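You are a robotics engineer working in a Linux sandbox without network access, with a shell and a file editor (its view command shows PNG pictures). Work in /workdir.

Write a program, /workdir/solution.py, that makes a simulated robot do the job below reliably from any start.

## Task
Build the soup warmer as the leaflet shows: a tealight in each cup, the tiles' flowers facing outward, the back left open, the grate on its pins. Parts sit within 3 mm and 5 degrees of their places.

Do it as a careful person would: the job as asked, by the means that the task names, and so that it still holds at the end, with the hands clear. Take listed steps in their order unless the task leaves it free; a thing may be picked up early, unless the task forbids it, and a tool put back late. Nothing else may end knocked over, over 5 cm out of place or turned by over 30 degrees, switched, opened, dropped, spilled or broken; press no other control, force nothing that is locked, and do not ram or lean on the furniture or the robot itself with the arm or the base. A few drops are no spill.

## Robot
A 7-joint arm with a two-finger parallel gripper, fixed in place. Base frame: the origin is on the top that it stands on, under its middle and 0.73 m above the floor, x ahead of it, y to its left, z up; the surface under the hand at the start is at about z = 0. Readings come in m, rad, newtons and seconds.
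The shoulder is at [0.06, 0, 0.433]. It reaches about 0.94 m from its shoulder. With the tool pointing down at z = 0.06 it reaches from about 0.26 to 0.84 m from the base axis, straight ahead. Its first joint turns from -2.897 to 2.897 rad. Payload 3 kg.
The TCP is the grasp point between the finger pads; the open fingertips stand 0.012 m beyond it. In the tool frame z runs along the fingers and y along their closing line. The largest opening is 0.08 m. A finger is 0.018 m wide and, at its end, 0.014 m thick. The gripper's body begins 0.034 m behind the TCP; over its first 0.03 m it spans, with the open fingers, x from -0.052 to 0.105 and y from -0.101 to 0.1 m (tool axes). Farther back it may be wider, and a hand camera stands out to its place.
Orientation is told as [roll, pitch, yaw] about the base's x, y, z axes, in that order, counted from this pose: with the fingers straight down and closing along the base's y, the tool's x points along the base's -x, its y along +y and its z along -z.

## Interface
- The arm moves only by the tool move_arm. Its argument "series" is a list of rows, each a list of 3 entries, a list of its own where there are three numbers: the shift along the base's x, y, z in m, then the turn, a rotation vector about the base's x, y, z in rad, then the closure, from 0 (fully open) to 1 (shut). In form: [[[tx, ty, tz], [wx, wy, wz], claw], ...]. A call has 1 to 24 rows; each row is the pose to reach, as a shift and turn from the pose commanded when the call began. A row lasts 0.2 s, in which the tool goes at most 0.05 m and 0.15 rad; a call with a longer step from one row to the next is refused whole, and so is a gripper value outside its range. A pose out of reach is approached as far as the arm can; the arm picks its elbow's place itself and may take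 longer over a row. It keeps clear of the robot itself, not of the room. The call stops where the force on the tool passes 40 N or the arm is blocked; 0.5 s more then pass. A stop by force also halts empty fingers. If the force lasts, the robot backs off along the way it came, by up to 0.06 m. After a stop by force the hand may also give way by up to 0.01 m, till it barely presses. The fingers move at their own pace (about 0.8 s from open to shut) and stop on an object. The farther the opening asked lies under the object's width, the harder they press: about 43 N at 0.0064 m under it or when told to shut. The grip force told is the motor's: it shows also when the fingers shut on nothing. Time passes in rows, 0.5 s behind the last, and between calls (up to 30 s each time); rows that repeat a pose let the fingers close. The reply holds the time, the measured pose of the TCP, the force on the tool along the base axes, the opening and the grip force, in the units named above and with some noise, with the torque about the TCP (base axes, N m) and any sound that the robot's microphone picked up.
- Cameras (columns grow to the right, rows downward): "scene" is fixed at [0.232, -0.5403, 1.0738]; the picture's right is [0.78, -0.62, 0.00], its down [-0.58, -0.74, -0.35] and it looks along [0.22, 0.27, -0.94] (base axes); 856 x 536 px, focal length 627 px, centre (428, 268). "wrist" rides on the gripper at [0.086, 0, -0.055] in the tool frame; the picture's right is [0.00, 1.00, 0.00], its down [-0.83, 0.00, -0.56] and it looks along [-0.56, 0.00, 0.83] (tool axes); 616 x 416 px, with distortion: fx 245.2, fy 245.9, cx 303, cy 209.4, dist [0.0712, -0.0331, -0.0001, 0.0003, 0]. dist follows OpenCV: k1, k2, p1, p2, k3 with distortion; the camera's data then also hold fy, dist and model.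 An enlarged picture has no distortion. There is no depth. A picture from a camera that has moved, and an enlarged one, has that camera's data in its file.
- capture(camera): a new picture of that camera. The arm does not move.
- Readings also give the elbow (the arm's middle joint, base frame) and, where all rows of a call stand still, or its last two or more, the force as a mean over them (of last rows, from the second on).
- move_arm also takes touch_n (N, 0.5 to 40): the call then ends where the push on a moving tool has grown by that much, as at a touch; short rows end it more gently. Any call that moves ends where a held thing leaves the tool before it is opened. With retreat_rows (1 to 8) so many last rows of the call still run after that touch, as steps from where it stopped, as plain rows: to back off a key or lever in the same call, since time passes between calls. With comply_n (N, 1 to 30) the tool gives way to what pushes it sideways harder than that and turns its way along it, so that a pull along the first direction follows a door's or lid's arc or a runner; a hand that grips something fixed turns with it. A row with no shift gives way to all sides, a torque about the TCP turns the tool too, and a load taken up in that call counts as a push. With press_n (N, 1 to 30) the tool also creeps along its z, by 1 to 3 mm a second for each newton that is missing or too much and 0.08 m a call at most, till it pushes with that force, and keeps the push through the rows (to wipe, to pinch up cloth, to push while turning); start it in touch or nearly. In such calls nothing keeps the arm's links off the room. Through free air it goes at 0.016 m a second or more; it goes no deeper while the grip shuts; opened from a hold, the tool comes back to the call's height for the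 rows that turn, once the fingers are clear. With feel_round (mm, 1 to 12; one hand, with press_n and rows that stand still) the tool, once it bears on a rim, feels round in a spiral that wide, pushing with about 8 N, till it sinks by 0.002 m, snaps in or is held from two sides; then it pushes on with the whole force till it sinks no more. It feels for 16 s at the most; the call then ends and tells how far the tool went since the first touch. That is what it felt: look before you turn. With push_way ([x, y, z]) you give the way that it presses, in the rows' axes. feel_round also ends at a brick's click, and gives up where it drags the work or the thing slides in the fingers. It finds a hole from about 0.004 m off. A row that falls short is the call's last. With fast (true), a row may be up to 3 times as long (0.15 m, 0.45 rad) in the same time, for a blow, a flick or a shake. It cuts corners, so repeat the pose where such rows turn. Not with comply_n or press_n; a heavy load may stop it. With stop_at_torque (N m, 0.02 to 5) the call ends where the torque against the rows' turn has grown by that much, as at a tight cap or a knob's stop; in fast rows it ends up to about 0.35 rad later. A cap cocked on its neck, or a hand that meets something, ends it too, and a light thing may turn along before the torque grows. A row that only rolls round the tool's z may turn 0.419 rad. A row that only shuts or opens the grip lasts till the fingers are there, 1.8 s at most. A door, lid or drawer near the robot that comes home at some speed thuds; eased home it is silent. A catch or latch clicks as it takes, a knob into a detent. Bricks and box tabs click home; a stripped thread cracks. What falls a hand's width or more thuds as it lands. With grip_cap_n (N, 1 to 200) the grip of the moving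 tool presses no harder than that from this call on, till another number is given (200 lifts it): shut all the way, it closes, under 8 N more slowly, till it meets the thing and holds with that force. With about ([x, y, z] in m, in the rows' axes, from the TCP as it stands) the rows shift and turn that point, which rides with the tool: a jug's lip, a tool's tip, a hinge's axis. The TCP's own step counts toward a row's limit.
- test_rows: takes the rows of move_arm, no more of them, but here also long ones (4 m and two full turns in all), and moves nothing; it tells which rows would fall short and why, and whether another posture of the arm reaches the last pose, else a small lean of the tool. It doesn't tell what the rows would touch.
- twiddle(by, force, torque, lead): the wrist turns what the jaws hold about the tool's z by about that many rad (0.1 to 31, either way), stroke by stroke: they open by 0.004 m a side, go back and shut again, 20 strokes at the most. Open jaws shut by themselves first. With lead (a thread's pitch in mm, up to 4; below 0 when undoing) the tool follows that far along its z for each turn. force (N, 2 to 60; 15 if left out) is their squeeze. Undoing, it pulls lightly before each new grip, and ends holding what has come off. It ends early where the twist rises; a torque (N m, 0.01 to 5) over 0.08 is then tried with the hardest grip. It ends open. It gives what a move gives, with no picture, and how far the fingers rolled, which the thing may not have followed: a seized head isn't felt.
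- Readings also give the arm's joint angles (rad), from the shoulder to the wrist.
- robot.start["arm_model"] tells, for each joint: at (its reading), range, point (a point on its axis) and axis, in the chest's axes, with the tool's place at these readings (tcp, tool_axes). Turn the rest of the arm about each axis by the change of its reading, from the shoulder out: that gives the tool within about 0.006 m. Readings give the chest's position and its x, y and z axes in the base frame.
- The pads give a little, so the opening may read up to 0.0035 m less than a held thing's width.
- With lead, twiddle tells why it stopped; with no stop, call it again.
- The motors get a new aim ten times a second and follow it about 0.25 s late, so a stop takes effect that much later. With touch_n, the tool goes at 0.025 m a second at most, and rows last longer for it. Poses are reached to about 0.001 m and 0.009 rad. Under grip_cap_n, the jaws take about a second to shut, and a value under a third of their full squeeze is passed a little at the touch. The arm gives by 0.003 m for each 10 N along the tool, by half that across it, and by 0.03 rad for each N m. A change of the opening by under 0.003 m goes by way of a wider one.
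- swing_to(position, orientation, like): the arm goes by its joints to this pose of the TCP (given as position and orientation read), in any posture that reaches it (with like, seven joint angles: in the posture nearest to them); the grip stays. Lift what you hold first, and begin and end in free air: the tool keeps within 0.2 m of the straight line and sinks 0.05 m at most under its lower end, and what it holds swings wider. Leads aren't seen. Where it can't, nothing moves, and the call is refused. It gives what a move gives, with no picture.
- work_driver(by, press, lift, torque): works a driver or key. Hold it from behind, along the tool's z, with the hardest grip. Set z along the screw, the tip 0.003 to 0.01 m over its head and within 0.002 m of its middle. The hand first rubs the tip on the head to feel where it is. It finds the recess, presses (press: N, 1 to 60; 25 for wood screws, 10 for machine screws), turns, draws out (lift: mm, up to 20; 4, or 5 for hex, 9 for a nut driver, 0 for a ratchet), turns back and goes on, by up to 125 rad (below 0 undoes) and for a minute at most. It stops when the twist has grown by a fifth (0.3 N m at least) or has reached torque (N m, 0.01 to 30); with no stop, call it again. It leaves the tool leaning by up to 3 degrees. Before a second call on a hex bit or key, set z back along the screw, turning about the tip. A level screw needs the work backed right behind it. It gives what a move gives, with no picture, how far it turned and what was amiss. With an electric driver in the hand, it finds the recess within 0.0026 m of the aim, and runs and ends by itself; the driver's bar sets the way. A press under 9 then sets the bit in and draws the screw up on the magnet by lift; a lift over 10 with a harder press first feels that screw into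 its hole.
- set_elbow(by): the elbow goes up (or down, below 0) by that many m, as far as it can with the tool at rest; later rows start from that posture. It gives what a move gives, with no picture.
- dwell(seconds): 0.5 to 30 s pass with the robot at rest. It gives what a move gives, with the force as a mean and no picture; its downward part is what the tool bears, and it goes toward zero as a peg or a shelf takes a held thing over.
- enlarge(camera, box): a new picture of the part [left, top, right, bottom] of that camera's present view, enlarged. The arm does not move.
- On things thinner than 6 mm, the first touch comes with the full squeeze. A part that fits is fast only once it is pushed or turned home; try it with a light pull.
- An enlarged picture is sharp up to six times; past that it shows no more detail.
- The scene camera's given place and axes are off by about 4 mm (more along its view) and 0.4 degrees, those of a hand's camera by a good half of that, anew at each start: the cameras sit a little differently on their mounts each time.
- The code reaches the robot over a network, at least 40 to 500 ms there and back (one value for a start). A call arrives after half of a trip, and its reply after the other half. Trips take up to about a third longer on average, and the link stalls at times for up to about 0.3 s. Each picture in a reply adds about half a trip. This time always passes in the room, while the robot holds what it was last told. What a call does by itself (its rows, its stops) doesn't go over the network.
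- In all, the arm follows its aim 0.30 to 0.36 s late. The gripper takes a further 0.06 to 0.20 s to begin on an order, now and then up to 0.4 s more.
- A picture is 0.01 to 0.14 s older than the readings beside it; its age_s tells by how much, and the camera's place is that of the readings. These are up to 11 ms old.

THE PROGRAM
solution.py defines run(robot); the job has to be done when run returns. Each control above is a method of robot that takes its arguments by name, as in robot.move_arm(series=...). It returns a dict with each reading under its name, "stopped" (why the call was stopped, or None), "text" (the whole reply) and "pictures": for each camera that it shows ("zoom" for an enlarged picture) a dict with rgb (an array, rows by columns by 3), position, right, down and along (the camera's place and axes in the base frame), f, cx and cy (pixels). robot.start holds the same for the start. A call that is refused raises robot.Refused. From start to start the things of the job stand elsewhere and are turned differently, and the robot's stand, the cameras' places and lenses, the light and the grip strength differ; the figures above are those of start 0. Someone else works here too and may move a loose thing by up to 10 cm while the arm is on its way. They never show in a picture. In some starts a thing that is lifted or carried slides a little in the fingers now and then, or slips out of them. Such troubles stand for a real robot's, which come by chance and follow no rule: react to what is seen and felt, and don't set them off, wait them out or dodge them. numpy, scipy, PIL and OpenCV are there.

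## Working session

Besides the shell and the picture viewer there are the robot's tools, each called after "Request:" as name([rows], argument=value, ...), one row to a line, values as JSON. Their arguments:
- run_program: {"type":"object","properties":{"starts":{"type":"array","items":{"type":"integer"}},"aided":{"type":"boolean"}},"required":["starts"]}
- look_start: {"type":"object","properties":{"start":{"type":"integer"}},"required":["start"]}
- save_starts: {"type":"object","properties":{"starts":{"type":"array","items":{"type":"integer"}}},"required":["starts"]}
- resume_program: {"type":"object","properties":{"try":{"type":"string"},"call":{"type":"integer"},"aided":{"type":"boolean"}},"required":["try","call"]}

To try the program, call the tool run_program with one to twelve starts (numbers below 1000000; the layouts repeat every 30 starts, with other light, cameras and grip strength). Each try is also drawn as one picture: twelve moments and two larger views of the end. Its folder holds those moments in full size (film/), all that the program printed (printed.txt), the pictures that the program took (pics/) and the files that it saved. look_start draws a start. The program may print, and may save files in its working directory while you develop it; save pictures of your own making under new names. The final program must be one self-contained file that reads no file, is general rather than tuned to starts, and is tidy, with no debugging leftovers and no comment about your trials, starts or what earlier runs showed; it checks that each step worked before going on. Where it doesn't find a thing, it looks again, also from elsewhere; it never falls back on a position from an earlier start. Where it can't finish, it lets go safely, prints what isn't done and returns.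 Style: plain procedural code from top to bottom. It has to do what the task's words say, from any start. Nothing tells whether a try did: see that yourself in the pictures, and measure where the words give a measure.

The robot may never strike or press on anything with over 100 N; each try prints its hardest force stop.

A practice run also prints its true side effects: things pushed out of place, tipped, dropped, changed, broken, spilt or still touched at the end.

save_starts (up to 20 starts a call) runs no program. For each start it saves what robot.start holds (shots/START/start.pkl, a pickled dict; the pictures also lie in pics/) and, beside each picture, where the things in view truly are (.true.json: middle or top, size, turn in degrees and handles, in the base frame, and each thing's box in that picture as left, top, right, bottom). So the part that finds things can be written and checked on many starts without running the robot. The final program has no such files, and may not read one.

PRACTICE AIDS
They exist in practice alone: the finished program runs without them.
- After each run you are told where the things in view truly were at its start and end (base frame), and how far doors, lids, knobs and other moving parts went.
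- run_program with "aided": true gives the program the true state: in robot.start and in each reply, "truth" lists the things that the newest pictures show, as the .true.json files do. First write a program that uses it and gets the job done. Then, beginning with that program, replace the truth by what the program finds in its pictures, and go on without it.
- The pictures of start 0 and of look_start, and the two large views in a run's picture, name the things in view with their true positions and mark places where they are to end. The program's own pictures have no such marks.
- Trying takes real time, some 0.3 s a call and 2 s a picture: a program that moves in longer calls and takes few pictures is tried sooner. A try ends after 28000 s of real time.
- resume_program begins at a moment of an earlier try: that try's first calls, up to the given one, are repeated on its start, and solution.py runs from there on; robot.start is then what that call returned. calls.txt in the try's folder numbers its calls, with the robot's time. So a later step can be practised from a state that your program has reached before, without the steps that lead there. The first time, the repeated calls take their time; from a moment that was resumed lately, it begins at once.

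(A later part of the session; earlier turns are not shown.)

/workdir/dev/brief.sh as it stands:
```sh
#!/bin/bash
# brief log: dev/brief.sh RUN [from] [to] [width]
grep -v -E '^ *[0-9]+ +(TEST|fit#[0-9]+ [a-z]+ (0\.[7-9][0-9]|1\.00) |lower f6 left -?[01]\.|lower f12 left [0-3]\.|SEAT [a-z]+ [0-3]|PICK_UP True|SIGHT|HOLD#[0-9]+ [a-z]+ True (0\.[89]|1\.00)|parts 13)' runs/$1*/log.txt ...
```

Request:
run_program(starts=[190,203,192,206,209,182,200,197,208,188,201,193], aided=true)

```text
start 190: the program ran to its end; ended at 777 s after 297 calls; force stops 0; side effects: none; picture: runs/022_start190/film.png
truly, at the start (base frame, m): warmer base middle [0.339, -0.172, 0.011], turned -47.0 degrees; candle cup middle [0.604, -0.298, 0.017], turned -179.0 degrees; tealight middle [0.547, -0.219, 0.016], turned 130.0 degrees; candle cup middle [0.515, -0.417, 0.009], turned -76.0 degrees; tealight middle [0.7, -0.279, 0.016], turned -10.0 degrees; grooved post middle [0.601, -0.429, 0.037], turned -101.0 degrees; grooved post middle [0.781, -0.111, 0.037], turned 163.0 degrees; grooved post middle [0.31, 0.021, 0.045], turned 146.0 degrees; grooved post middle [0.266, -0.091, 0.01], turned 144.0 degrees; flowered tile middle [0.723, -0.232, 0.033], turned -46.0 degrees; flowered tile middle [0.756, -0.199, 0.033], turned -46.0 degrees; flowered tile middle [0.789, -0.167, 0.033], turned -46.0 degrees; pot grate middle [0.335, 0.176, 0.021], turned -43.0 degrees; parts board middle [0.697, -0.257, 0.011], turned -46.0 degrees
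truly, at the end (base frame, m): warmer base middle [0.339, -0.172, 0.011], turned -47.0 degrees; tealight middle [0.358, -0.192, 0.035], turned 125.0 degrees; candle cup middle [0.358, -0.192, 0.026], turned -61.0 degrees; grooved post middle [0.601, -0.429, 0.037], turned -101.0 degrees; grooved post middle [0.781, -0.111, 0.037], turned 163.0 degrees; grooved post middle [0.31, 0.021, 0.045], turned 146.0 degrees; grooved post middle [0.187, -0.03, 0.01], turned 141.0 degrees; flowered tile middle [0.723, -0.232, 0.033], turned -46.0 degrees; flowered tile middle [0.756, -0.199, 0.033], turned -46.0 degrees; flowered tile middle [0.789, -0.167, 0.033], turned -46.0 degrees; pot grate middle [0.335, 0.176, 0.021], turned -43.0 degrees; parts board middle [0.297, 0.15, 0.011], turned -43.0 degrees
Not done: 4 of 4 posts are not in place.
Not done: 3 of 3 tiles are not in place.
Not done: 1 of 1 grates are not in place.

start 203: the program ran to its end; ended at 641 s after 299 calls; force stops 0; side effects: none; picture: runs/022_start203/film.png
truly, at the start (base frame, m): warmer base middle [0.334, -0.197, 0.011], turned -6.0 degrees; candle cup middle [0.535, -0.289, 0.017], turned -47.0 degrees; tealight middle [0.59, -0.238, 0.016], turned -47.0 degrees; candle cup middle [0.487, -0.449, 0.009], turned 6.0 degrees; tealight middle [0.646, -0.362, 0.016], turned -10.0 degrees; grooved post middle [0.631, -0.455, 0.045], turned 172.0 degrees; grooved post middle [0.572, -0.367, 0.045], turned 160.0 degrees; grooved post middle [0.21, -0.083, 0.037], turned 10.0 degrees; grooved post middle [0.255, -0.051, 0.045], turned -109.0 degrees; flowered tile middle [0.689, -0.262, 0.033], turned -47.0 degrees; flowered tile middle [0.722, -0.23, 0.033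], turned -47.0 degrees; flowered tile middle [0.756, -0.199, 0.033], turned -47.0 degrees; pot grate middle [0.3, 0.138, 0.021], turned -45.0 degrees; leaflet middle [0.496, 0.242, 0.133], turned -45.0 degrees; parts board middle [0.262, 0.113, 0.011], turned -45.0 degrees
truly, at the end (base frame, m): warmer base middle [0.334, -0.197, 0.011], turned -6.0 degrees; candle cup middle [0.306, -0.195, 0.026], turned -51.0 degrees; tealight middle [0.362, -0.2, 0.035], turned -62.0 degrees; candle cup middle [0.361, -0.2, 0.026], turned 25.0 degrees; tealight middle [0.306, -0.195, 0.035], turned -76.0 degrees; grooved post middle [0.392, -0.269, 0.048], turned 175.0 degrees; grooved post middle [0.405, -0.139, 0.048], turned 174.0 degrees; grooved post middle [0.276, -0.126, 0.048], turned -6.0 degrees; grooved post middle [0.263, -0.256, 0.048], turned 175.0 degrees; flowered tile middle [0.328, -0.262, 0.047], turned -6.0 degrees; flowered tile middle [0.398, -0.205, 0.047], turned 84.0 degrees; flowered tile middle [0.269, -0.19, 0.047], turned -96.0 degrees; pot grate middle [0.334, -0.198, 0.081], turned -6.0 degrees; parts board middle [0.262, 0.113, 0.011], turned -45.0 degrees; parts board middle [0.662, -0.287, 0.011], turned -47.0 degrees

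start 192: the program ran to its end; ended at 564 s after 238 calls; force stops 0; side effects: none; picture: runs/022_start192/film.png
truly, at the start (base frame, m): warmer base middle [0.38, 0.3, 0.011], turned 0.0 degrees; candle cup middle [0.558, 0.19, 0.017], turned -87.0 degrees; tealight middle [0.57, 0.295, 0.016], turned 0.0 degrees; candle cup middle [0.683, 0.179, 0.017], turned -24.0 degrees; tealight middle [0.655, 0.295, 0.016], turned 0.0 degrees; grooved post middle [0.555, 0.13, 0.037], turned -20.0 degrees; grooved post middle [0.819, 0.305, 0.037], turned -21.0 degrees; grooved post middle [0.251, 0.162, 0.037], turned -18.0 degrees; grooved post middle [0.493, 0.125, 0.037], turned -104.0 degrees; flowered tile middle [0.655, 0.351, 0.033], turned 0.0 degrees; flowered tile middle [0.655, 0.397, 0.033], turned 0.0 degrees; flowered tile middle [0.655, 0.443, 0.033], turned 0.0 degrees; pot grate middle [0.115, 0.36, 0.021], turned 0.0 degrees; leaflet middle [0.186, 0.57, 0.133], turned 0.0 degrees; parts board middle [0.105, 0.315, 0.011], turned 0.0 degrees
truly, at the end (base frame, m): warmer base middle [0.38, 0.3, 0.011], turned 0.0 degrees; candle cup middle [0.408, 0.3, 0.026], turned -23.0 degrees; tealight middle [0.352, 0.299, 0.035], turned 11.0 degrees; candle cup middle [0.352, 0.3, 0.026], turned 3.0 degrees; tealight middle [0.408, 0.299, 0.035], turned 49.0 degrees; grooved post middle [0.445, 0.365, 0.048], turned 0.0 degrees; grooved post middle [0.315, 0.365, 0.048], turned 0.0 degrees; grooved post middle [0.315, 0.235, 0.048], turned 0.0 degrees; grooved post middle [0.445, 0.235, 0.048], turned -90.0 degrees; flowered tile middle [0.446, 0.301, 0.047], turned 90.0 degrees; flowered tile middle [0.316, 0.301, 0.047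], turned -90.0 degrees; flowered tile middle [0.381, 0.236, 0.047], turned 0.0 degrees; pot grate middle [0.38, 0.301, 0.081], turned 0.0 degrees; leaflet middle [0.186, 0.57, 0.133], turned 0.0 degrees; parts board middle [0.105, 0.315, 0.011], turned 0.0 degrees; parts board middle [0.655, 0.317, 0.011], turned 0.0 degrees

start 206: the program ran to its end; ended at 537 s after 246 calls; force stops 0; side effects: none; picture: runs/022_start206/film.png
truly, at the start (base frame, m): warmer base middle [0.41, -0.056, 0.011], turned -45.0 degrees; candle cup middle [0.488, -0.247, 0.017], turned -45.0 degrees; tealight middle [0.541, -0.194, 0.016], turned -45.0 degrees; candle cup middle [0.456, -0.327, 0.009], turned -130.0 degrees; tealight middle [0.601, -0.254, 0.016], turned -45.0 degrees; grooved post middle [0.384, -0.232, 0.037], turned -105.0 degrees; grooved post middle [0.781, -0.232, 0.045], turned 76.0 degrees; grooved post middle [0.219, -0.071, 0.037], turned -70.0 degrees; grooved post middle [0.176, -0.022, 0.037], turned -104.0 degrees; flowered tile middle [0.641, -0.215, 0.033], turned -45.0 degrees; flowered tile middle [0.673, -0.182, 0.033], turned -45.0 degrees; flowered tile middle [0.706, -0.15, 0.033], turned -45.0 degrees; pot grate middle [0.265, 0.173, 0.021], turned -45.0 degrees
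truly, at the end (base frame, m): warmer base middle [0.41, -0.056, 0.011], turned -45.0 degrees; candle cup middle [0.43, -0.077, 0.026], turned -22.0 degrees; tealight middle [0.43, -0.077, 0.035], turned -33.0 degrees; candle cup middle [0.391, -0.037, 0.026], turned -110.0 degrees; tealight middle [0.391, -0.037, 0.035], turned 58.0 degrees; grooved post middle [0.502, -0.056, 0.048], turned -45.0 degrees; grooved post middle [0.41, -0.148, 0.048], turned 44.0 degrees; grooved post middle [0.318, -0.057, 0.048], turned -45.0 degrees; grooved post middle [0.41, 0.036, 0.048], turned 45.0 degrees; flowered tile middle [0.457, -0.102, 0.047], turned 45.0 degrees; flowered tile middle [0.364, -0.102, 0.047], turned -45.0 degrees; flowered tile middle [0.364, -0.011, 0.047], turned -135.0 degrees; pot grate middle [0.41, -0.056, 0.081], turned -45.0 degrees; parts board middle [0.226, 0.149, 0.011], turned -45.0 degrees; parts board middle [0.615, -0.24, 0.011], turned -45.0 degrees; leaflet middle [0.451, 0.289, 0.133], turned -44.0 degrees

start 209: the program ran to its end; ended at 587 s after 243 calls; force stops 1, the hardest at 40 N; side effects: none; picture: runs/022_start209/film.png
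truly, at the start (base frame, m): warmer base middle [0.41, -0.057, 0.011], turned -45.0 degrees; candle cup middle [0.388, -0.375, 0.009], turned -113.0 degrees; tealight middle [0.541, -0.194, 0.016], turned -45.0 degrees; candle cup middle [0.655, -0.354, 0.017], turned 23.0 degrees; tealight middle [0.601, -0.255, 0.016], turned -45.0 degrees; grooved post middle [0.767, -0.313, 0.037], turned -14.0 degrees; grooved post middle [0.523, -0.368, 0.037], turned 47.0 degrees; grooved post middle [0.226, -0.019, 0.045], turned 134.0 degrees; grooved post middle [0.264, -0.139, 0.037], turned 92.0 degrees; flowered tile middle [0.641, -0.215, 0.033], turned -45.0 degrees; flowered tile middle [0.673, -0.182, 0.033], turned -45.0 degrees; flowered tile middle [0.706, -0.15, 0.033], turned -45.0 degrees; pot grate middle [0.265, 0.173, 0.021], turned -45.0 degrees; leaflet middle [0.461, 0.277, 0.133], turned -45.0 degrees; parts board middle [0.226, 0.148, 0.011], turned -45.0 degrees; parts board middle [0.615, -0.24, 0.011], turned -45.0 degrees
truly, at the end (base frame, m): warmer base middle [0.41, -0.057, 0.011], turned -45.0 degrees; candle cup middle [0.43, -0.077, 0.026], turned -83.0 degrees; tealight middle [0.431, -0.077, 0.035], turned -33.0 degrees; candle cup middle [0.391, -0.036, 0.026], turned 123.0 degrees; tealight middle [0.391, -0.036, 0.035], turned 49.0 degrees; grooved post middle [0.41, -0.148, 0.048], turned -47.0 degrees; grooved post middle [0.502, -0.056, 0.048], turned 46.0 degrees; grooved post middle [0.318, -0.056, 0.048], turned 135.0 degrees; grooved post middle [0.41, 0.035, 0.048], turned 135.0 degrees; flowered tile middle [0.456, -0.103, 0.047], turned 45.0 degrees; flowered tile middle [0.365, -0.102, 0.047], turned -45.0 degrees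; flowered tile middle [0.365, -0.01, 0.047], turned -135.0 degrees; pot grate middle [0.41, -0.056, 0.081], turned -45.0 degrees; leaflet middle [0.461, 0.277, 0.133], turned -45.0 degrees; parts board middle [0.226, 0.148, 0.011], turned -45.0 degrees; parts board middle [0.615, -0.24, 0.011], turned -45.0 degrees

start 182: the program ran to its end; ended at 537 s after 248 calls; force stops 0; side effects: none; picture: runs/022_start182/film.png
truly, at the start (base frame, m): warmer base middle [0.346, -0.127, 0.011], turned -71.0 degrees; candle cup middle [0.422, -0.287, 0.009], turned -44.0 degrees; tealight middle [0.576, -0.159, 0.016], turned -45.0 degrees; candle cup middle [0.583, -0.272, 0.017], turned -45.0 degrees; tealight middle [0.636, -0.219, 0.016], turned -45.0 degrees; grooved post middle [0.768, -0.233, 0.045], turned -140.0 degrees; grooved post middle [0.52, -0.364, 0.037], turned 90.0 degrees; grooved post middle [0.242, 0.033, 0.045], turned 138.0 degrees; grooved post middle [0.204, -0.045, 0.037], turned -148.0 degrees; flowered tile middle [0.676, -0.18, 0.033], turned -45.0 degrees; flowered tile middle [0.709, -0.147, 0.033], turned -45.0 degrees; flowered tile middle [0.741, -0.115, 0.033], turned -45.0 degrees; pot grate middle [0.29, 0.215, 0.021], turned -48.0 degrees; leaflet middle [0.496, 0.312, 0.133], turned -45.0 degrees; parts board middle [0.25, 0.192, 0.011], turned -48.0 degrees
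truly, at the end (base frame, m): warmer base middle [0.346, -0.127, 0.011], turned -71.0 degrees; candle cup middle [0.355, -0.154, 0.026], turned -39.0 degrees; tealight middle [0.338, -0.1, 0.035], turned 48.0 degrees; candle cup middle [0.338, -0.1, 0.026], turned -105.0 degrees; tealight middle [0.356, -0.154, 0.035], turned 39.0 degrees; grooved post middle [0.387, -0.045, 0.048], turned -161.0 degrees; grooved post middle [0.428, -0.167, 0.048], turned 109.0 degrees; grooved post middle [0.305, -0.209, 0.048], turned 109.0 degrees; grooved post middle [0.264, -0.085, 0.048], turned -72.0 degrees; flowered tile middle [0.367, -0.187, 0.047], turned 19.0 degrees; flowered tile middle [0.284, -0.146, 0.047], turned -72.0 degrees; flowered tile middle [0.326, -0.065, 0.047], turned -162.0 degrees; pot grate middle [0.346, -0.126, 0.081], turned -71.0 degrees; parts board middle [0.651, -0.205, 0.011], turned -45.0 degrees; parts board middle [0.25, 0.192, 0.011], turned -48.0 degrees

start 200: the program ran to its end; ended at 550 s after 261 calls; force stops 0; side effects: none; picture: runs/022_start200/film.png
truly, at the start (base frame, m): warmer base middle [0.35, 0.173, 0.011], turned -1.0 degrees; candle cup middle [0.508, 0.201, 0.014], turned 11.0 degrees; tealight middle [0.57, 0.295, 0.016], turned 0.0 degrees; candle cup middle [0.613, 0.108, 0.009], turned 48.0 degrees; tealight middle [0.648, 0.263, 0.016], turned 71.0 degrees; grooved post middle [0.543, 0.122, 0.037], turned -21.0 degrees; grooved post middle [0.778, 0.435, 0.045], turned -109.0 degrees; grooved post middle [0.207, 0.211, 0.045], turned -161.0 degrees; flowered tile middle [0.655, 0.351, 0.033], turned 0.0 degrees; flowered tile middle [0.655, 0.397, 0.033], turned 0.0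 degrees; flowered tile middle [0.655, 0.443, 0.033], turned 0.0 degrees; pot grate middle [0.115, 0.36, 0.021], turned 0.0 degrees; parts board middle [0.655, 0.315, 0.011], turned 0.0 degrees
truly, at the end (base frame, m): warmer base middle [0.35, 0.173, 0.011], turned -1.0 degrees; candle cup middle [0.322, 0.174, 0.026], turned -21.0 degrees; tealight middle [0.378, 0.173, 0.035], turned -4.0 degrees; candle cup middle [0.378, 0.173, 0.026], turned 67.0 degrees; tealight middle [0.323, 0.175, 0.035], turned 74.0 degrees; grooved post middle [0.417, 0.237, 0.048], turned -1.0 degrees; grooved post middle [0.284, 0.11, 0.048], turned -91.0 degrees; grooved post middle [0.287, 0.24, 0.048], turned -1.0 degrees; grooved post middle [0.413, 0.107, 0.048], turned 178.0 degrees; flowered tile middle [0.415, 0.172, 0.047], turned 88.0 degrees; flowered tile middle [0.285, 0.176, 0.047], turned -92.0 degrees; pot grate middle [0.35, 0.173, 0.081], turned -1.0 degrees; parts board middle [0.105, 0.315, 0.011], turned 0.0 degrees; parts board middle [0.655, 0.317, 0.011], turned 0.0 degrees

start 197: the program ran to its end; ended at 665 s after 271 calls; force stops 0; side effects: none; picture: runs/022_start197/film.png
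truly, at the start (base frame, m): warmer base middle [0.38, 0.3, 0.011], turned 0.0 degrees; candle cup middle [0.539, 0.088, 0.009], turned -120.0 degrees; tealight middle [0.444, 0.161, 0.008], turned 83.0 degrees; candle cup middle [0.646, 0.16, 0.014], turned 119.0 degrees; tealight middle [0.682, 0.283, 0.016], turned -23.0 degrees; grooved post middle [0.816, 0.152, 0.037], turned -178.0 degrees; grooved post middle [0.688, 0.481, 0.037], turned 133.0 degrees; grooved post middle [0.171, 0.12, 0.01], turned 167.0 degrees; grooved post middle [0.268, 0.146, 0.037], turned 69.0 degrees; flowered tile middle [0.655, 0.351, 0.033], turned 0.0 degrees; flowered tile middle [0.655, 0.397, 0.033], turned 0.0 degrees; flowered tile middle [0.655, 0.443, 0.033], turned 0.0 degrees; parts board middle [0.655, 0.315, 0.011], turned 0.0 degrees
truly, at the end (base frame, m): warmer base middle [0.38, 0.3, 0.011], turned 0.0 degrees; candle cup middle [0.353, 0.3, 0.026], turned -80.0 degrees; tealight middle [0.407, 0.299, 0.035], turned 99.0 degrees; candle cup middle [0.408, 0.299, 0.026], turned 152.0 degrees; tealight middle [0.353, 0.3, 0.035], turned -2.0 degrees; grooved post middle [0.445, 0.235, 0.048], turned 179.0 degrees; grooved post middle [0.315, 0.365, 0.048], turned -180.0 degrees; grooved post middle [0.315, 0.235, 0.048], turned 0.0 degrees; grooved post middle [0.445, 0.365, 0.048], turned 90.0 degrees; flowered tile middle [0.446, 0.299, 0.047], turned 90.0 degrees; flowered tile middle [0.315, 0.299, 0.047], turned -90.0 degrees; flowered tile middle [0.38, 0.235, 0.047], turned 0.0 degrees; pot grate middle [0.38, 0.299, 0.081], turned 0.0 degrees; parts board middle [0.655, 0.314, 0.011], turned 0.0 degrees; leaflet middle [0.18, 0.572, 0.133], turned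 0.0 degrees; parts board middle [0.074, 0.311, 0.011], turned -2.0 degrees

start 208: the program ran to its end; ended at 486 s after 237 calls; force stops 0; side effects: none; picture: runs/022_start208/film.png
truly, at the start (base frame, m): warmer base middle [0.48, 0.3, 0.011], turned 0.0 degrees; candle cup middle [0.607, 0.133, 0.015], turned -129.0 degrees; tealight middle [0.648, 0.265, 0.016], turned 4.0 degrees; candle cup middle [0.796, 0.168, 0.017], turned -69.0 degrees; tealight middle [0.739, 0.29, 0.016], turned -86.0 degrees; grooved post middle [0.863, 0.188, 0.045], turned -138.0 degrees; grooved post middle [0.686, 0.221, 0.045], turned -128.0 degrees; grooved post middle [0.327, 0.189, 0.037], turned 48.0 degrees; grooved post middle [0.407, 0.157, 0.037], turned 63.0 degrees; flowered tile middle [0.729, 0.327, 0.033], turned 4.0 degrees; flowered tile middle [0.726, 0.373, 0.033], turned 4.0 degrees; flowered tile middle [0.723, 0.418, 0.033], turned 4.0 degrees; pot grate middle [0.179, 0.357, 0.021], turned 3.0 degrees; leaflet middle [0.28, 0.572, 0.133], turned 0.0 degrees; parts board middle [0.171, 0.311, 0.011], turned 3.0 degrees
truly, at the end (base frame, m): warmer base middle [0.48, 0.3, 0.011], turned 0.0 degrees; candle cup middle [0.507, 0.3, 0.026], turned -107.0 degrees; tealight middle [0.507, 0.3, 0.035], turned 9.0 degrees; candle cup middle [0.452, 0.3, 0.026], turned -58.0 degrees; tealight middle [0.453, 0.3, 0.035], turned -36.0 degrees; grooved post middle [0.415, 0.235, 0.048], turned -91.0 degrees; grooved post middle [0.415, 0.365, 0.048], turned -89.0 degrees; grooved post middle [0.545, 0.235, 0.048], turned -1.0 degrees; grooved post middle [0.545, 0.365, 0.048], turned 89.0 degrees; flowered tile middle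 [0.545, 0.3, 0.047], turned 90.0 degrees; flowered tile middle [0.481, 0.235, 0.047], turned 0.0 degrees; flowered tile middle [0.416, 0.3, 0.047], turned -90.0 degrees; pot grate middle [0.481, 0.299, 0.081], turned 0.0 degrees; parts board middle [0.732, 0.291, 0.011], turned 4.0 degrees; leaflet middle [0.28, 0.572, 0.133], turned 0.0 degrees; parts board middle [0.171, 0.311, 0.011], turned 3.0 degrees

start 188: the program ran to its end; ended at 558 s after 271 calls; force stops 0; side effects: none; picture: runs/022_start188/film.png
truly, at the start (base frame, m): warmer base middle [0.364, -0.175, 0.011], turned 49.0 degrees; candle cup middle [0.536, -0.239, 0.017], turned 70.0 degrees; tealight middle [0.612, -0.194, 0.016], turned -45.0 degrees; candle cup middle [0.495, -0.396, 0.009], turned 75.0 degrees; tealight middle [0.69, -0.292, 0.016], turned -72.0 degrees; grooved post middle [0.622, -0.295, 0.045], turned -153.0 degrees; grooved post middle [0.842, -0.159, 0.037], turned 118.0 degrees; grooved post middle [0.192, 0.1, 0.047], turned -44.0 degrees; grooved post middle [0.3, -0.038, 0.045], turned -108.0 degrees; flowered tile middle [0.711, -0.215, 0.033], turned -45.0 degrees; flowered tile middle [0.744, -0.182, 0.033], turned -45.0 degrees; flowered tile middle [0.776, -0.15, 0.033], turned -45.0 degrees; pot grate middle [0.333, 0.172, 0.021], turned -44.0 degrees; leaflet middle [0.531, 0.277, 0.133], turned -45.0 degrees; parts board middle [0.294, 0.147, 0.011], turned -44.0 degrees
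truly, at the end (base frame, m): warmer base middle [0.364, -0.175, 0.011], turned 49.0 degrees; candle cup middle [0.383, -0.154, 0.026], turned 70.0 degrees; tealight middle [0.383, -0.155, 0.035], turned -55.0 degrees; candle cup middle [0.347, -0.197, 0.026], turned 77.0 degrees; tealight middle [0.346, -0.197, 0.035], turned -83.0 degrees; grooved post middle [0.457, -0.169, 0.048], turned -131.0 degrees; grooved post middle [0.371, -0.267, 0.048], turned 139.0 degrees; grooved post middle [0.273, -0.181, 0.048], turned -41.0 degrees; grooved post middle [0.358, -0.083, 0.048], turned -131.0 degrees; flowered tile middle [0.322, -0.224, 0.047], turned -41.0 degrees; flowered tile middle [0.414, -0.218, 0.047], turned 49.0 degrees; flowered tile middle [0.407, -0.126, 0.047], turned 139.0 degrees; pot grate middle [0.364, -0.175, 0.081], turned -131.0 degrees; parts board middle [0.294, 0.147, 0.011], turned -44.0 degrees; parts board middle [0.686, -0.24, 0.011], turned -45.0 degrees

start 201: the program ran to its end; ended at 928 s after 391 calls; force stops 0; side effects: none; picture: runs/022_start201/film.png
truly, at the start (base frame, m): warmer base middle [0.351, -0.099, 0.011], turned 47.0 degrees; candle cup middle [0.491, -0.299, 0.009], turned 41.0 degrees; tealight middle [0.576, -0.159, 0.016], turned -45.0 degrees; candle cup middle [0.583, -0.272, 0.017], turned -45.0 degrees; tealight middle [0.653, -0.289, 0.016], turned -51.0 degrees; grooved post middle [0.541, -0.231, 0.045], turned 147.0 degrees; grooved post middle [0.762, -0.306, 0.037], turned 10.0 degrees; grooved post middle [0.276, 0.088, 0.045], turned 114.0 degrees; grooved post middle [0.312, 0.025, 0.037], turned -4.0 degrees; flowered tile middle [0.676, -0.179, 0.033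], turned -45.0 degrees; flowered tile middle [0.709, -0.147, 0.033], turned -45.0 degrees; flowered tile middle [0.741, -0.114, 0.033], turned -45.0 degrees; pot grate middle [0.298, 0.209, 0.021], turned -43.0 degrees; leaflet middle [0.519, 0.295, 0.133], turned -45.0 degrees; parts board middle [0.26, 0.182, 0.011], turned -43.0 degrees
truly, at the end (base frame, m): warmer base middle [0.351, -0.099, 0.011], turned 47.0 degrees; candle cup middle [0.37, -0.079, 0.026], turned 112.0 degrees; tealight middle [0.37, -0.078, 0.035], turned -63.0 degrees; candle cup middle [0.332, -0.119, 0.026], turned -11.0 degrees; tealight middle [0.332, -0.119, 0.035], turned -83.0 degrees; grooved post middle [0.442, -0.096, 0.048], turned 137.0 degrees; grooved post middle [0.353, -0.19, 0.048], turned -133.0 degrees; grooved post middle [0.258, -0.101, 0.048], turned -133.0 degrees; grooved post middle [0.348, -0.007, 0.048], turned -43.0 degrees; flowered tile middle [0.397, -0.144, 0.047], turned 47.0 degrees; flowered tile middle [0.394, -0.051, 0.047], turned 137.0 degrees; flowered tile middle [0.306, -0.146, 0.047], turned -43.0 degrees; pot grate middle [0.35, -0.098, 0.081], turned 47.0 degrees; parts board middle [0.26, 0.182, 0.011], turned -43.0 degrees; parts board middle [0.651, -0.205, 0.011], turned -45.0 degrees

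start 193: the program ran to its end; ended at 496 s after 255 calls; force stops 0; side effects: none; picture: runs/022_start193/film.png
truly, at the start (base frame, m): warmer base middle [0.491, 0.148, 0.011], turned -91.0 degrees; candle cup middle [0.708, 0.181, 0.017], turned -164.0 degrees; tealight middle [0.67, 0.295, 0.016], turned 0.0 degrees; candle cup middle [0.747, 0.105, 0.009], turned -124.0 degrees; tealight middle [0.811, 0.296, 0.016], turned 23.0 degrees; grooved post middle [0.774, 0.182, 0.045], turned -71.0 degrees; grooved post middle [0.624, 0.22, 0.045], turned 4.0 degrees; grooved post middle [0.19, 0.258, 0.045], turned -10.0 degrees; grooved post middle [0.259, 0.155, 0.037], turned 68.0 degrees; flowered tile middle [0.755, 0.351, 0.033], turned 0.0 degrees; flowered tile middle [0.755, 0.397, 0.033], turned 0.0 degrees; flowered tile middle [0.755, 0.443, 0.033], turned 0.0 degrees; pot grate middle [0.177, 0.36, 0.021], turned 0.0 degrees; parts board middle [0.168, 0.315, 0.011], turned 0.0 degrees; leaflet middle [0.296, 0.576, 0.133], turned 0.0 degrees
truly, at the end (base frame, m): warmer base middle [0.491, 0.148, 0.011], turned -91.0 degrees; candle cup middle [0.49, 0.12, 0.026], turned 176.0 degrees; tealight middle [0.49, 0.119, 0.035], turned -12.0 degrees; candle cup middle [0.491, 0.176, 0.026], turned -110.0 degrees; tealight middle [0.49, 0.177, 0.035], turned 27.0 degrees; grooved post middle [0.554, 0.082, 0.048], turned -92.0 degrees; grooved post middle [0.557, 0.212, 0.048], turned -1.0 degrees; grooved post middle [0.424, 0.084, 0.048], turned -91.0 degrees; grooved post middle [0.427, 0.214, 0.048], turned 87.0 degrees; flowered tile middle [0.489, 0.083, 0.047], turned -1.0 degrees; flowered tile middle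 [0.492, 0.212, 0.047], turned 179.0 degrees; pot grate middle [0.491, 0.149, 0.081], turned -91.0 degrees; parts board middle [0.755, 0.313, 0.011], turned 0.0 degrees; parts board middle [0.168, 0.315, 0.011], turned 0.0 degrees
```

```bash
cd /workdir; for r in runs/022_*; do echo "== $r"; grep -E 'LOSE|INSERT|SET_DOWN|SPOT|SLIDE|SURVEY|REFUSED|failed|Trace|left the tool|POSTURE' $r/log.txt | cut -c1-150 | head -12; done
```

```text
== runs/022_start182
  0  SURVEY
139 CHOOSE post cost 9.1 part (204.2 -44.3 37.1 y33.0 t0.1) hand (211.7 -39.4 53.4 y33.0 t64.1) -> (422.4 -356.3 52.9 y-44.5 t64.0) SPOT t287 [-0.29  
145 SET_DOWN
== runs/022_start188
  0  SURVEY
144 CHOOSE post cost 11.7 part (191.8 99.8 45.9 y45.6 t0.1) hand (197.4 99.9 68.6 y0.6 t44.9) -> (525.7 -32.2 59.2 y-48.5 t45.0) SPOT t283 [ 1.17  0.6
152 SET_DOWN
182  LOSE tile (711.7 -214.5 33.2 y-44.9 t0.5)
201 INSERT False gap 3.9
206 INSERT False gap 3.9
== runs/022_start190
  0  SURVEY
 97 CHOOSE post cost 8.7 part (266.6 -90.9 10.0 y-126.1 t90.0) hand (264.1 -88.8 34.7 y-40.0 t24.0) -> (242.4 -101.3 34.7 y-40.0 t24.0) SLIDE t184 [-0
103  LOSE post (267.3 -90.7 10.0 y-126.2 t90.0)
108 CHOOSE post cost 54.6 part (186.0 -29.7 10.0 y-129.4 t90.0) hand (184.7 -29.7 35.0 y180.0 t32.0) -> (206.4 -42.2 35.0 y180.0 t32.0) SLIDE t217 [-0
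110  TRAVEL failed (184.7 -29.7 100.0 y180.0 t32.0) (212.6 -36.0 118.1 y-179.9 t32.1)
111  LOSE post (186.0 -29.7 10.0 y-129.4 t90.0)
114    TRAVEL failed (243.5 21.7 165.3 y-138.3 t19.0) (292.6 25.0 185.7 y-138.4 t19.1)
114   LOOK_FROM failed
116 CHOOSE post cost 55.2 part (187.0 -29.8 10.0 y-129.0 t90.0) hand (185.8 -29.8 35.0 y180.0 t32.0) -> (207.4 -42.3 35.0 y180.0 t32.0) SLIDE t239 [-0
119  TRAVEL failed (185.8 -29.8 100.0 y180.0 t32.0) (214.3 -36.8 125.5 y179.8 t32.2)
120  LOSE post (187.0 -29.8 10.0 y-129.0 t90.0)
123    TRAVEL failed (244.5 21.5 165.3 y-138.3 t19.0) (291.0 28.6 182.7 y-138.3 t19.0)
== runs/022_start192
  0  SURVEY
== runs/022_start193
  0  SURVEY
 79 CHOOSE tealight cost 1.8 part (810.0 295.2 16.2 y9.5 t0.0) hand (810.5 298.5 38.9 y-100.0 t24.0) -> (742.9 280.4 38.9 y-100.0 t24.0) SLIDE t138 [ 
 88 LOSE tealight (743.0 277.2 16.1 y9.5 t0.3)
204 INSERT False gap 3.6
== runs/022_start197
  0  SURVEY
146 CHOOSE post cost 6.5 part (171.5 118.9 10.0 y-102.6 t90.0) hand (175.4 118.9 34.5 y-0.0 t52.0) -> (243.0 100.8 34.5 y-0.0 t52.0) SLIDE t340 [ 0.88
155 LOSE post (238.9 100.7 10.9 y-102.7 t90.1)
161 CHOOSE post cost 13.4 part (238.1 100.4 10.1 y-102.7 t90.1) hand (239.5 100.1 16.2 y167.3 t12.0) -> (557.3 42.7 16.1 y60.1 t12.0) SPOT t380 [ 0.26
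168 SET_DOWN
170   REFUSED swing_to {'position': [0.5575208065843947, 0.04316794826552622, 0.1373906944890011], 'orientation': [0.0, -0.20943951023931984, 1.048272
== runs/022_start200
  0  SURVEY
 68   LOSE tealight (648.1 263.5 16.0 y1.6 t0.0)
155 CHOOSE post cost 5.9 part (778.8 437.0 42.3 y65.9 t0.2) hand (777.5 434.2 72.6 y65.9 t26.1) -> (561.1 46.3 66.8 y-174.7 t26.0) SPOT t311 [0.59 0.2
161 SET_DOWN
== runs/022_start201
  0  SURVEY
149   TRAVEL failed (276.6 86.0 161.6 y-65.9 t26.0) (282.3 88.0 215.1 y-65.9 t26.0)
150   LOSE post (275.8 88.5 45.1 y24.1 t0.1)
164  REFUSED swing_to {'position': [0.2607782065136969, -0.10340440672933883, 0.22868580728537535], 'orientation': [8.201025420434549e-05, 0.453657861
165 TRAVEL failed (260.8 -103.4 118.9 y-43.4 t26.0) (344.4 -75.0 205.0 y-43.2 t21.0)
169  REFUSED swing_to {'position': [0.2609586195363456, -0.10380347369882596, 0.17883674853860076], 'orientation': [-0.0009490071668861177, 0.45086189
170 TRAVEL failed (261.0 -103.8 119.9 y-43.4 t25.8) (320.1 -128.1 173.6 y-42.8 t17.8)
174  REFUSED swing_to {'position': [0.2609913267368939, -0.10346950051114445, 0.17579995829937828], 'orientation': [0.0006127050320260952, 0.451983296
175 TRAVEL failed (261.0 -103.5 120.0 y-43.4 t25.9) (320.9 -136.5 171.7 y-42.4 t17.4)
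179  REFUSED swing_to {'position': [0.26094272730921014, -0.10352871519061246, 0.17527211271421764], 'orientation': [0.0005723401273252104, 0.45301475
180 TRAVEL failed (260.9 -103.5 120.0 y-43.5 t26.0) (321.2 -137.5 171.4 y-42.5 t17.3)
184  REFUSED swing_to {'position': [0.2611793074816254, -0.10351364164569475, 0.1750641138704459], 'orientation': [0.0003852222349795542, 0.4524556823
== runs/022_start203
  0  SURVEY
276 SET_DOWN
== runs/022_start206
  0  SURVEY
 45   LOSE cup (455.5 -327.7 9.0 y-13.9 t0.0)
== runs/022_start208
  0  SURVEY
190 INSERT False gap 3.9
== runs/022_start209
  0  SURVEY
```

```bash
cd /workdir && grep -n 'CHOOSE post' runs/022_start190/log.txt | cut -c1-200; dev/brief.sh 022_start190 95 200 200 | grep -v 'fit#' | head -80
```

```text
59: 97 CHOOSE post cost 8.7 part (266.6 -90.9 10.0 y-126.1 t90.0) hand (264.1 -88.8 34.7 y-40.0 t24.0) -> (242.4 -101.3 34.7 y-40.0 t24.0) SLIDE t184 [-0.54  0.27  0.01  2.77  0.01  0.41 -3.13]
67:108 CHOOSE post cost 54.6 part (186.0 -29.7 10.0 y-129.4 t90.0) hand (184.7 -29.7 35.0 y180.0 t32.0) -> (206.4 -42.2 35.0 y180.0 t32.0) SLIDE t217 [-0.53  0.04 -0.05  2.74  0.15  0.69 -3.  ]
78:116 CHOOSE post cost 55.2 part (187.0 -29.8 10.0 y-129.0 t90.0) hand (185.8 -29.8 35.0 y180.0 t32.0) -> (207.4 -42.3 35.0 y180.0 t32.0) SLIDE t239 [-0.2   0.43 -0.71  2.71 -2.41 -0.56 -0.43]
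89:125 CHOOSE post cost 54.5 part (187.1 -29.9 10.0 y-129.0 t89.9) hand (185.8 -29.9 35.0 y180.0 t32.0) -> (207.5 -42.4 35.0 y180.0 t32.0) SLIDE t264 [-0.21  0.42 -0.7   2.71 -2.42 -0.56 -0.41]
100:134 CHOOSE post cost 56.3 part (186.9 -30.0 10.0 y-129.1 t90.0) hand (185.6 -30.0 35.0 y180.0 t32.0) -> (207.3 -42.5 35.0 y180.0 t32.0) SLIDE t289 [-0.22  0.42 -0.69  2.71 -2.43 -0.55 -0.41]
111:143 CHOOSE post cost 55.8 part (186.8 -30.0 10.0 y-129.1 t90.0) hand (185.5 -30.0 35.0 y180.0 t32.0) -> (207.1 -42.5 35.0 y180.0 t32.0) SLIDE t315 [-0.21  0.42 -0.7   2.71 -2.42 -0.56 -0.41]
122:152 CHOOSE post cost 54.3 part (186.9 -30.3 10.0 y-129.1 t90.0) hand (185.6 -30.3 35.0 y180.0 t32.0) -> (207.2 -42.8 35.0 y180.0 t32.0) SLIDE t341 [-0.21  0.42 -0.7   2.71 -2.42 -0.55 -0.42]
133:161 CHOOSE post cost 57.4 part (187.0 -29.9 10.0 y-129.1 t90.0) hand (185.7 -29.9 35.0 y180.0 t32.0) -> (207.3 -42.4 35.0 y180.0 t32.0) SLIDE t366 [-0.2   0.43 -0.72  2.71 -2.4  -0.56 -0.45]
144:170 CHOOSE post cost 57.7 part (186.9 -30.0 10.0 y-129.0 t90.0) hand (185.6 -30.0 35.0 y180.0 t32.0) -> (207.3 -42.5 35.0 y180.0 t32.0) SLIDE t392 [-0.22  0.42 -0.69  2.71 -2.42 -0.56 -0.42]
155:179 CHOOSE post cost 54.7 part (186.8 -29.8 10.0 y-129.0 t89.9) hand (185.5 -29.8 35.0 y180.0 t32.0) -> (207.2 -42.3 35.0 y180.0 t32.0) SLIDE t420 [-0.23  0.42 -0.69  2.71 -2.42 -0.56 -0.41]
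166:188 CHOOSE post cost 55.5 part (186.8 -30.0 10.0 y-129.0 t90.0) hand (185.6 -30.0 35.0 y180.0 t32.0) -> (207.2 -42.5 35.0 y180.0 t32.0) SLIDE t448 [-0.19  0.42 -0.72  2.71 -2.4  -0.56 -0.43]
177:197 CHOOSE post cost 55.9 part (186.9 -30.2 10.0 y-128.9 t90.0) hand (185.7 -30.2 35.0 y180.0 t32.0) -> (207.3 -42.7 35.0 y180.0 t32.0) SLIDE t476 [-0.22  0.42 -0.69  2.71 -2.42 -0.56 -0.42]
188:206 CHOOSE post cost 59.6 part (187.1 -30.2 10.0 y-129.1 t89.9) hand (185.8 -30.2 35.0 y180.0 t32.0) -> (207.5 -42.7 35.0 y180.0 t32.0) SLIDE t505 [-0.23  0.42 -0.69  2.71 -2.42 -0.56 -0.43]
199:215 CHOOSE post cost 58.3 part (186.9 -30.0 10.0 y-129.1 t90.0) hand (185.6 -30.0 35.0 y180.0 t32.0) -> (207.3 -42.5 35.0 y180.0 t32.0) SLIDE t532 [-0.2   0.43 -0.71  2.71 -2.41 -0.56 -0.44]
210:224 CHOOSE post cost 54.6 part (187.0 -30.2 10.0 y-129.0 t90.0) hand (185.8 -30.2 35.0 y180.0 t32.0) -> (207.4 -42.7 35.0 y180.0 t32.0) SLIDE t560 [-0.22  0.42 -0.69  2.71 -2.43 -0.55 -0.41]
221:233 CHOOSE post cost 60.9 part (186.8 -30.2 10.0 y-129.0 t90.0) hand (185.6 -30.2 35.0 y180.0 t32.0) -> (207.2 -42.7 35.0 y180.0 t32.0) SLIDE t587 [-0.2   0.42 -0.7   2.71 -2.42 -0.56 -0.41]
232:242 CHOOSE post cost 60.0 part (187.0 -30.4 10.0 y-129.0 t90.0) hand (185.7 -30.4 35.0 y180.0 t32.0) -> (207.4 -42.9 35.0 y180.0 t32.0) SLIDE t614 [-0.21  0.43 -0.71  2.71 -2.4  -0.56 -0.45]
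243:251 CHOOSE post cost 58.4 part (186.9 -30.2 10.0 y-129.0 t90.0) hand (185.7 -30.2 35.0 y180.0 t32.0) -> (207.3 -42.7 35.0 y180.0 t32.0) SLIDE t641 [-0.22  0.42 -0.69  2.71 -2.42 -0.56 -0.42]
254:260 CHOOSE post cost 55.7 part (186.8 -29.9 10.0 y-129.0 t90.0) hand (185.5 -29.9 35.0 y180.0 t32.0) -> (207.1 -42.4 35.0 y180.0 t32.0) SLIDE t669 [-0.23  0.42 -0.69  2.71 -2.42 -0.56 -0.42]
265:269 CHOOSE post cost 60.7 part (186.8 -30.2 10.0 y-129.1 t90.0) hand (185.6 -30.2 35.0 y180.0 t32.0) -> (207.2 -42.7 35.0 y180.0 t32.0) SLIDE t696 [-0.22  0.42 -0.69  2.71 -2.43 -0.55 -0.41]
276:278 CHOOSE post cost 58.0 part (186.9 -30.1 10.0 y-128.9 t89.9) hand (185.6 -30.1 35.0 y180.0 t32.0) -> (207.3 -42.6 35.0 y180.0 t32.0) SLIDE t723 [-0.22  0.42 -0.69  2.71 -2.42 -0.55 -0.41]
287:287 CHOOSE post cost 54.9 part (186.8 -30.1 10.0 y-129.0 t90.0) hand (185.6 -30.1 35.0 y180.0 t32.0) -> (207.2 -42.6 35.0 y180.0 t32.0) SLIDE t749 [-0.23  0.43 -0.69  2.7  -2.42 -0.56 -0.42]
 95 MOVE {'touch_n': 12} z49.3 F [-1.3, 1.5, 6.8] gap 0.0363 
 97 CHOOSE post cost 8.7 part (266.6 -90.9 10.0 y-126.1 t90.0) hand (264.1 -88.8 34.7 y-40.0 t24.0) -> (242.4 -101.3 34.7 y-40.0 t24.0) SLIDE
103 LOCATE post 1.07 (267.4 -90.9 10.0 y-126.3 t90.0) E(80.4 -60.9 0.0 y3 t90)
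103 LOSE post (267.3 -90.7 10.0 y-126.2 t90.0)
103 LOOK_AROUND [267.27 -90.73]
108 DISCOVER post [106, 108] ['(186.0 -29.7 10.0 y-129.4 t90.0)E(-1.0 0.3 0.0 y-0 t90)'] doubts []
108 CHOOSE post cost 54.6 part (186.0 -29.7 10.0 y-129.4 t90.0) hand (184.7 -29.7 35.0 y180.0 t32.0) -> (206.4 -42.2 35.0 y180.0 t32.0) SLIDE
110 MOVE {} z118.1 F [-0.5, 0.1, -0.8] gap 0.0303 out of reach, approached as far as the arm can: row 2 (row 2: joint 4 at its end (1 is at the shoulder); short by 0.029 m and 0.0 rad)
110 TRAVEL failed (184.7 -29.7 100.0 y180.0 t32.0) (212.6 -36.0 118.1 y-179.9 t32.1)
111 LOSE post (186.0 -29.7 10.0 y-129.4 t90.0)
111 LOOK_AROUND [186.02 -29.65]
112 MOVE {} z125.3 F [0.2, 0.8, -0.4] gap 0.0303 out of reach, approached as far as the arm can: row 2 (row 2: the arm would meet the robot's body; short by 0.006 m and 0.0 rad)
114 MOVE {} z185.7 F [0.2, 0.9, 0.1] gap 0.0303 out of reach, approached as far as the arm can: row 1 (row 1: joint 4 at its end (1 is at the shoulder); short by 0.009 m and 0.0 rad)
114 TRAVEL failed (243.5 21.7 165.3 y-138.3 t19.0) (292.6 25.0 185.7 y-138.4 t19.1)
114 LOOK_FROM failed
116 DISCOVER post [116] ['(187.0 -29.8 10.0 y-129.0 t90.0)E(0.0 0.2 0.0 y0 t90)'] doubts []
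116 CHOOSE post cost 55.2 part (187.0 -29.8 10.0 y-129.0 t90.0) hand (185.8 -29.8 35.0 y180.0 t32.0) -> (207.4 -42.3 35.0 y180.0 t32.0) SLIDE
119 MOVE {} z125.5 F [1.0, 0.1, -0.4] gap 0.0303 out of reach, approached as far as the arm can: row 2 (row 2: joint 4 at its end (1 is at the shoulder); short by 0.029 m and 0.0 rad)
119 TRAVEL failed (185.8 -29.8 100.0 y180.0 t32.0) (214.3 -36.8 125.5 y179.8 t32.2)
120 LOSE post (187.0 -29.8 10.0 y-129.0 t90.0)
120 LOOK_AROUND [187.03 -29.83]
121 MOVE {} z131.0 F [0.6, -0.3, -0.1] gap 0.0303 out of reach, approached as far as the arm can: row 2 (row 2: joint 4 at its end (1 is at the shoulder); short by 0.007 m and 0.0 rad)
123 MOVE {} z182.7 F [-1.1, 0.5, -0.3] gap 0.0303 out of reach, approached as far as the arm can: row 1 (row 1: joint 4 at its end (1 is at the shoulder); short by 0.009 m and 0.0 rad)
123 TRAVEL failed (244.5 21.5 165.3 y-138.3 t19.0) (291.0 28.6 182.7 y-138.3 t19.0)
123 LOOK_FROM failed
125 DISCOVER post [125] ['(187.1 -29.9 10.0 y-129.0 t89.9)E(0.1 0.1 0.0 y0 t90)'] doubts []
125 CHOOSE post cost 54.5 part (187.1 -29.9 10.0 y-129.0 t89.9) hand (185.8 -29.9 35.0 y180.0 t32.0) -> (207.5 -42.4 35.0 y180.0 t32.0) SLIDE
128 MOVE {} z124.9 F [0.1, 0.1, 0.0] gap 0.0303 out of reach, approached as far as the arm can: row 2 (row 2: joint 4 at its end (1 is at the shoulder); short by 0.029 m and 0.0 rad)
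128 TRAVEL failed (185.8 -29.9 100.1 y180.0 t32.0) (214.3 -36.9 124.9 y-179.9 t32.0)
129 LOSE post (187.1 -29.9 10.0 y-129.0 t89.9)
129 LOOK_AROUND [187.08 -29.89]
130 MOVE {} z129.5 F [-0.1, 0.2, 0.2] gap 0.0303 out of reach, approached as far as the arm can: row 2 (row 2: the arm would meet the robot's body; short by 0.008 m and 0.0 rad)
132 MOVE {} z182.1 F [1.1, -0.1, 0.3] gap 0.0303 out of reach, approached as far as the arm can: row 1 (row 1: joint 4 at its end (1 is at the shoulder); short by 0.009 m and 0.0 rad)
132 TRAVEL failed (244.5 21.4 165.3 y-138.3 t19.0) (292.8 26.5 182.1 y-138.6 t19.0)
132 LOOK_FROM failed
134 DISCOVER post [134] ['(186.9 -30.0 10.0 y-129.1 t90.0)E(-0.1 -0.0 0.0 y-0 t90)'] doubts []
134 CHOOSE post cost 56.3 part (186.9 -30.0 10.0 y-129.1 t90.0) hand (185.6 -30.0 35.0 y180.0 t32.0) -> (207.3 -42.5 35.0 y180.0 t32.0) SLIDE
137 MOVE {} z124.8 F [0.8, -0.6, 0.3] gap 0.0303 out of reach, approached as far as the arm can: row 2 (row 2: joint 4 at its end (1 is at the shoulder); short by 0.028 m and 0.0 rad)
137 TRAVEL failed (185.6 -30.0 100.1 y180.0 t32.0) (213.0 -36.1 124.8 y-179.9 t32.1)
138 LOSE post (186.9 -30.0 10.0 y-129.1 t90.0)
138 LOOK_AROUND [186.9 -30.05]
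139 MOVE {} z127.5 F [0.9, 0.0, 0.5] gap 0.0303 out of reach, approached as far as the arm can: row 2 (row 2: the arm would meet the robot's body; short by 0.009 m and 0.0 rad)
141 MOVE {} z185.2 F [-0.6, -1.1, -0.2] gap 0.0303 out of reach, approached as far as the arm can: row 1 (row 1: joint 4 at its end (1 is at the shoulder); short by 0.009 m and 0.0 rad)
141 TRAVEL failed (244.4 21.2 165.3 y-138.4 t19.0) (292.9 26.8 185.2 y-138.1 t19.1)
141 LOOK_FROM failed
143 DISCOVER post [143] ['(186.8 -30.0 10.0 y-129.1 t90.0)E(-0.2 0.0 0.0 y-0 t90)'] doubts []
143 CHOOSE post cost 55.8 part (186.8 -30.0 10.0 y-129.1 t90.0) hand (185.5 -30.0 35.0 y180.0 t32.0) -> (207.1 -42.5 35.0 y180.0 t32.0) SLIDE
146 MOVE {} z124.1 F [0.0, 0.2, 0.1] gap 0.0303 out of reach, approached as far as the arm can: row 2 (row 2: joint 4 at its end (1 is at the shoulder); short by 0.028 m and 0.0 rad)
146 TRAVEL failed (185.5 -30.0 100.1 y180.0 t32.0) (212.7 -37.3 124.1 y-179.9 t32.1)
147 LOSE post (186.8 -30.0 10.0 y-129.1 t90.0)
147 LOOK_AROUND [186.76 -29.98]
148 MOVE {} z127.2 F [-0.3, 0.2, 0.1] gap 0.0303 out of reach, approached as far as the arm can: row 2 (row 2: the arm would meet the robot's body; short by 0.009 m and 0.0 rad)
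150 MOVE {} z184.9 F [-0.6, -0.3, 0.7] gap 0.0303 out of reach, approached as far as the arm can: row 1 (row 1: joint 4 at its end (1 is at the shoulder); short by 0.009 m and 0.0 rad)
150 TRAVEL failed (244.3 21.3 165.3 y-138.4 t19.0) (293.1 27.8 184.9 y-138.3 t19.0)
150 LOOK_FROM failed
152 DISCOVER post [152] ['(186.9 -30.3 10.0 y-129.1 t90.0)E(-0.1 -0.3 0.0 y-0 t90)'] doubts []
152 CHOOSE post cost 54.3 part (186.9 -30.3 10.0 y-129.1 t90.0) hand (185.6 -30.3 35.0 y180.0 t32.0) -> (207.2 -42.8 35.0 y180.0 t32.0) SLIDE
155 MOVE {} z124.2 F [0.3, 0.0, -0.1] gap 0.0303 out of reach, approached as far as the arm can: row 2 (row 2: joint 4 at its end (1 is at the shoulder); short by 0.028 m and 0.0 rad)
155 TRAVEL failed (185.6 -30.3 100.1 y180.0 t32.0) (212.2 -37.2 124.2 y-179.8 t32.2)
156 LOSE post (186.9 -30.3 10.0 y-129.1 t90.0)
156 LOOK_AROUND [186.87 -30.25]
157 MOVE {} z127.4 F [-0.1, -0.3, -0.1] gap 0.0303 out of reach, approached as far as the arm can: row 2 (row 2: the arm would meet the robot's body; short by 0.009 m and 0.0 rad)
159 MOVE {} z187.0 F [0.2, 0.7, -1.2] gap 0.0303 out of reach, approached as far as the arm can: row 1 (row 1: joint 4 at its end (1 is at the shoulder); short by 0.009 m and 0.0 rad)
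159 TRAVEL failed (244.5 20.9 165.3 y-138.5 t19.0) (291.4 26.3 187.0 y-138.4 t19.0)
159 LOOK_FROM failed
161 DISCOVER post [161] ['(187.0 -29.9 10.0 y-129.1 t90.0)E(-0.0 0.1 0.0 y-0 t90)'] doubts []
161 CHOOSE post cost 57.4 part (187.0 -29.9 10.0 y-129.1 t90.0) hand (185.7 -29.9 35.0 y180.0 t32.0) -> (207.3 -42.4 35.0 y180.0 t32.0) SLIDE
164 MOVE {} z124.7 F [0.1, 0.0, -0.6] gap 0.0303 out of reach, approached as far as the arm can: row 2 (row 2: joint 4 at its end (1 is at the shoulder); short by 0.027 m and 0.0 rad)
164 TRAVEL failed (185.7 -29.9 100.0 y180.0 t32.0) (212.2 -35.3 124.7 y-179.7 t32.1)
165 LOSE post (187.0 -29.9 10.0 y-129.1 t90.0)
165 LOOK_AROUND [186.97 -29.95]
166 MOVE {} z127.0 F [-0.4, 0.2, -0.9] gap 0.0303 out of reach, approached as far as the arm can: row 2 (row 2: the arm would meet the robot's body; short by 0.011 m and 0.0 rad)
168 MOVE {} z186.3 F [-0.5, -0.1, 0.4] gap 0.0303 out of reach, approached as far as the arm can: row 1 (row 1: joint 4 at its end (1 is at the shoulder); short by 0.007 m and 0.0 rad)
168 TRAVEL failed (244.4 21.4 165.3 y-138.3 t19.0) (292.8 25.3 186.3 y-138.3 t18.8)
168 LOOK_FROM failed
170 DISCOVER post [170] ['(186.9 -30.0 10.0 y-129.0 t90.0)E(-0.1 -0.0 0.0 y0 t90)'] doubts []
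170 CHOOSE post cost 57.7 part (186.9 -30.0 10.0 y-129.0 t90.0) hand (185.6 -30.0 35.0 y180.0 t32.0) -> (207.3 -42.5 35.0 y180.0 t32.0) SLIDE
173 MOVE {} z124.3 F [0.0, -1.3, 1.1] gap 0.0303 out of reach, approached as far as the arm can: row 2 (row 2: joint 4 at its end (1 is at the shoulder); short by 0.028 m and 0.0 rad)
173 TRAVEL failed (185.6 -30.0 100.1 y180.0 t32.0) (212.3 -35.9 124.3 y-179.9 t32.1)
174 LOSE post (186.9 -30.0 10.0 y-129.0 t90.0)
```

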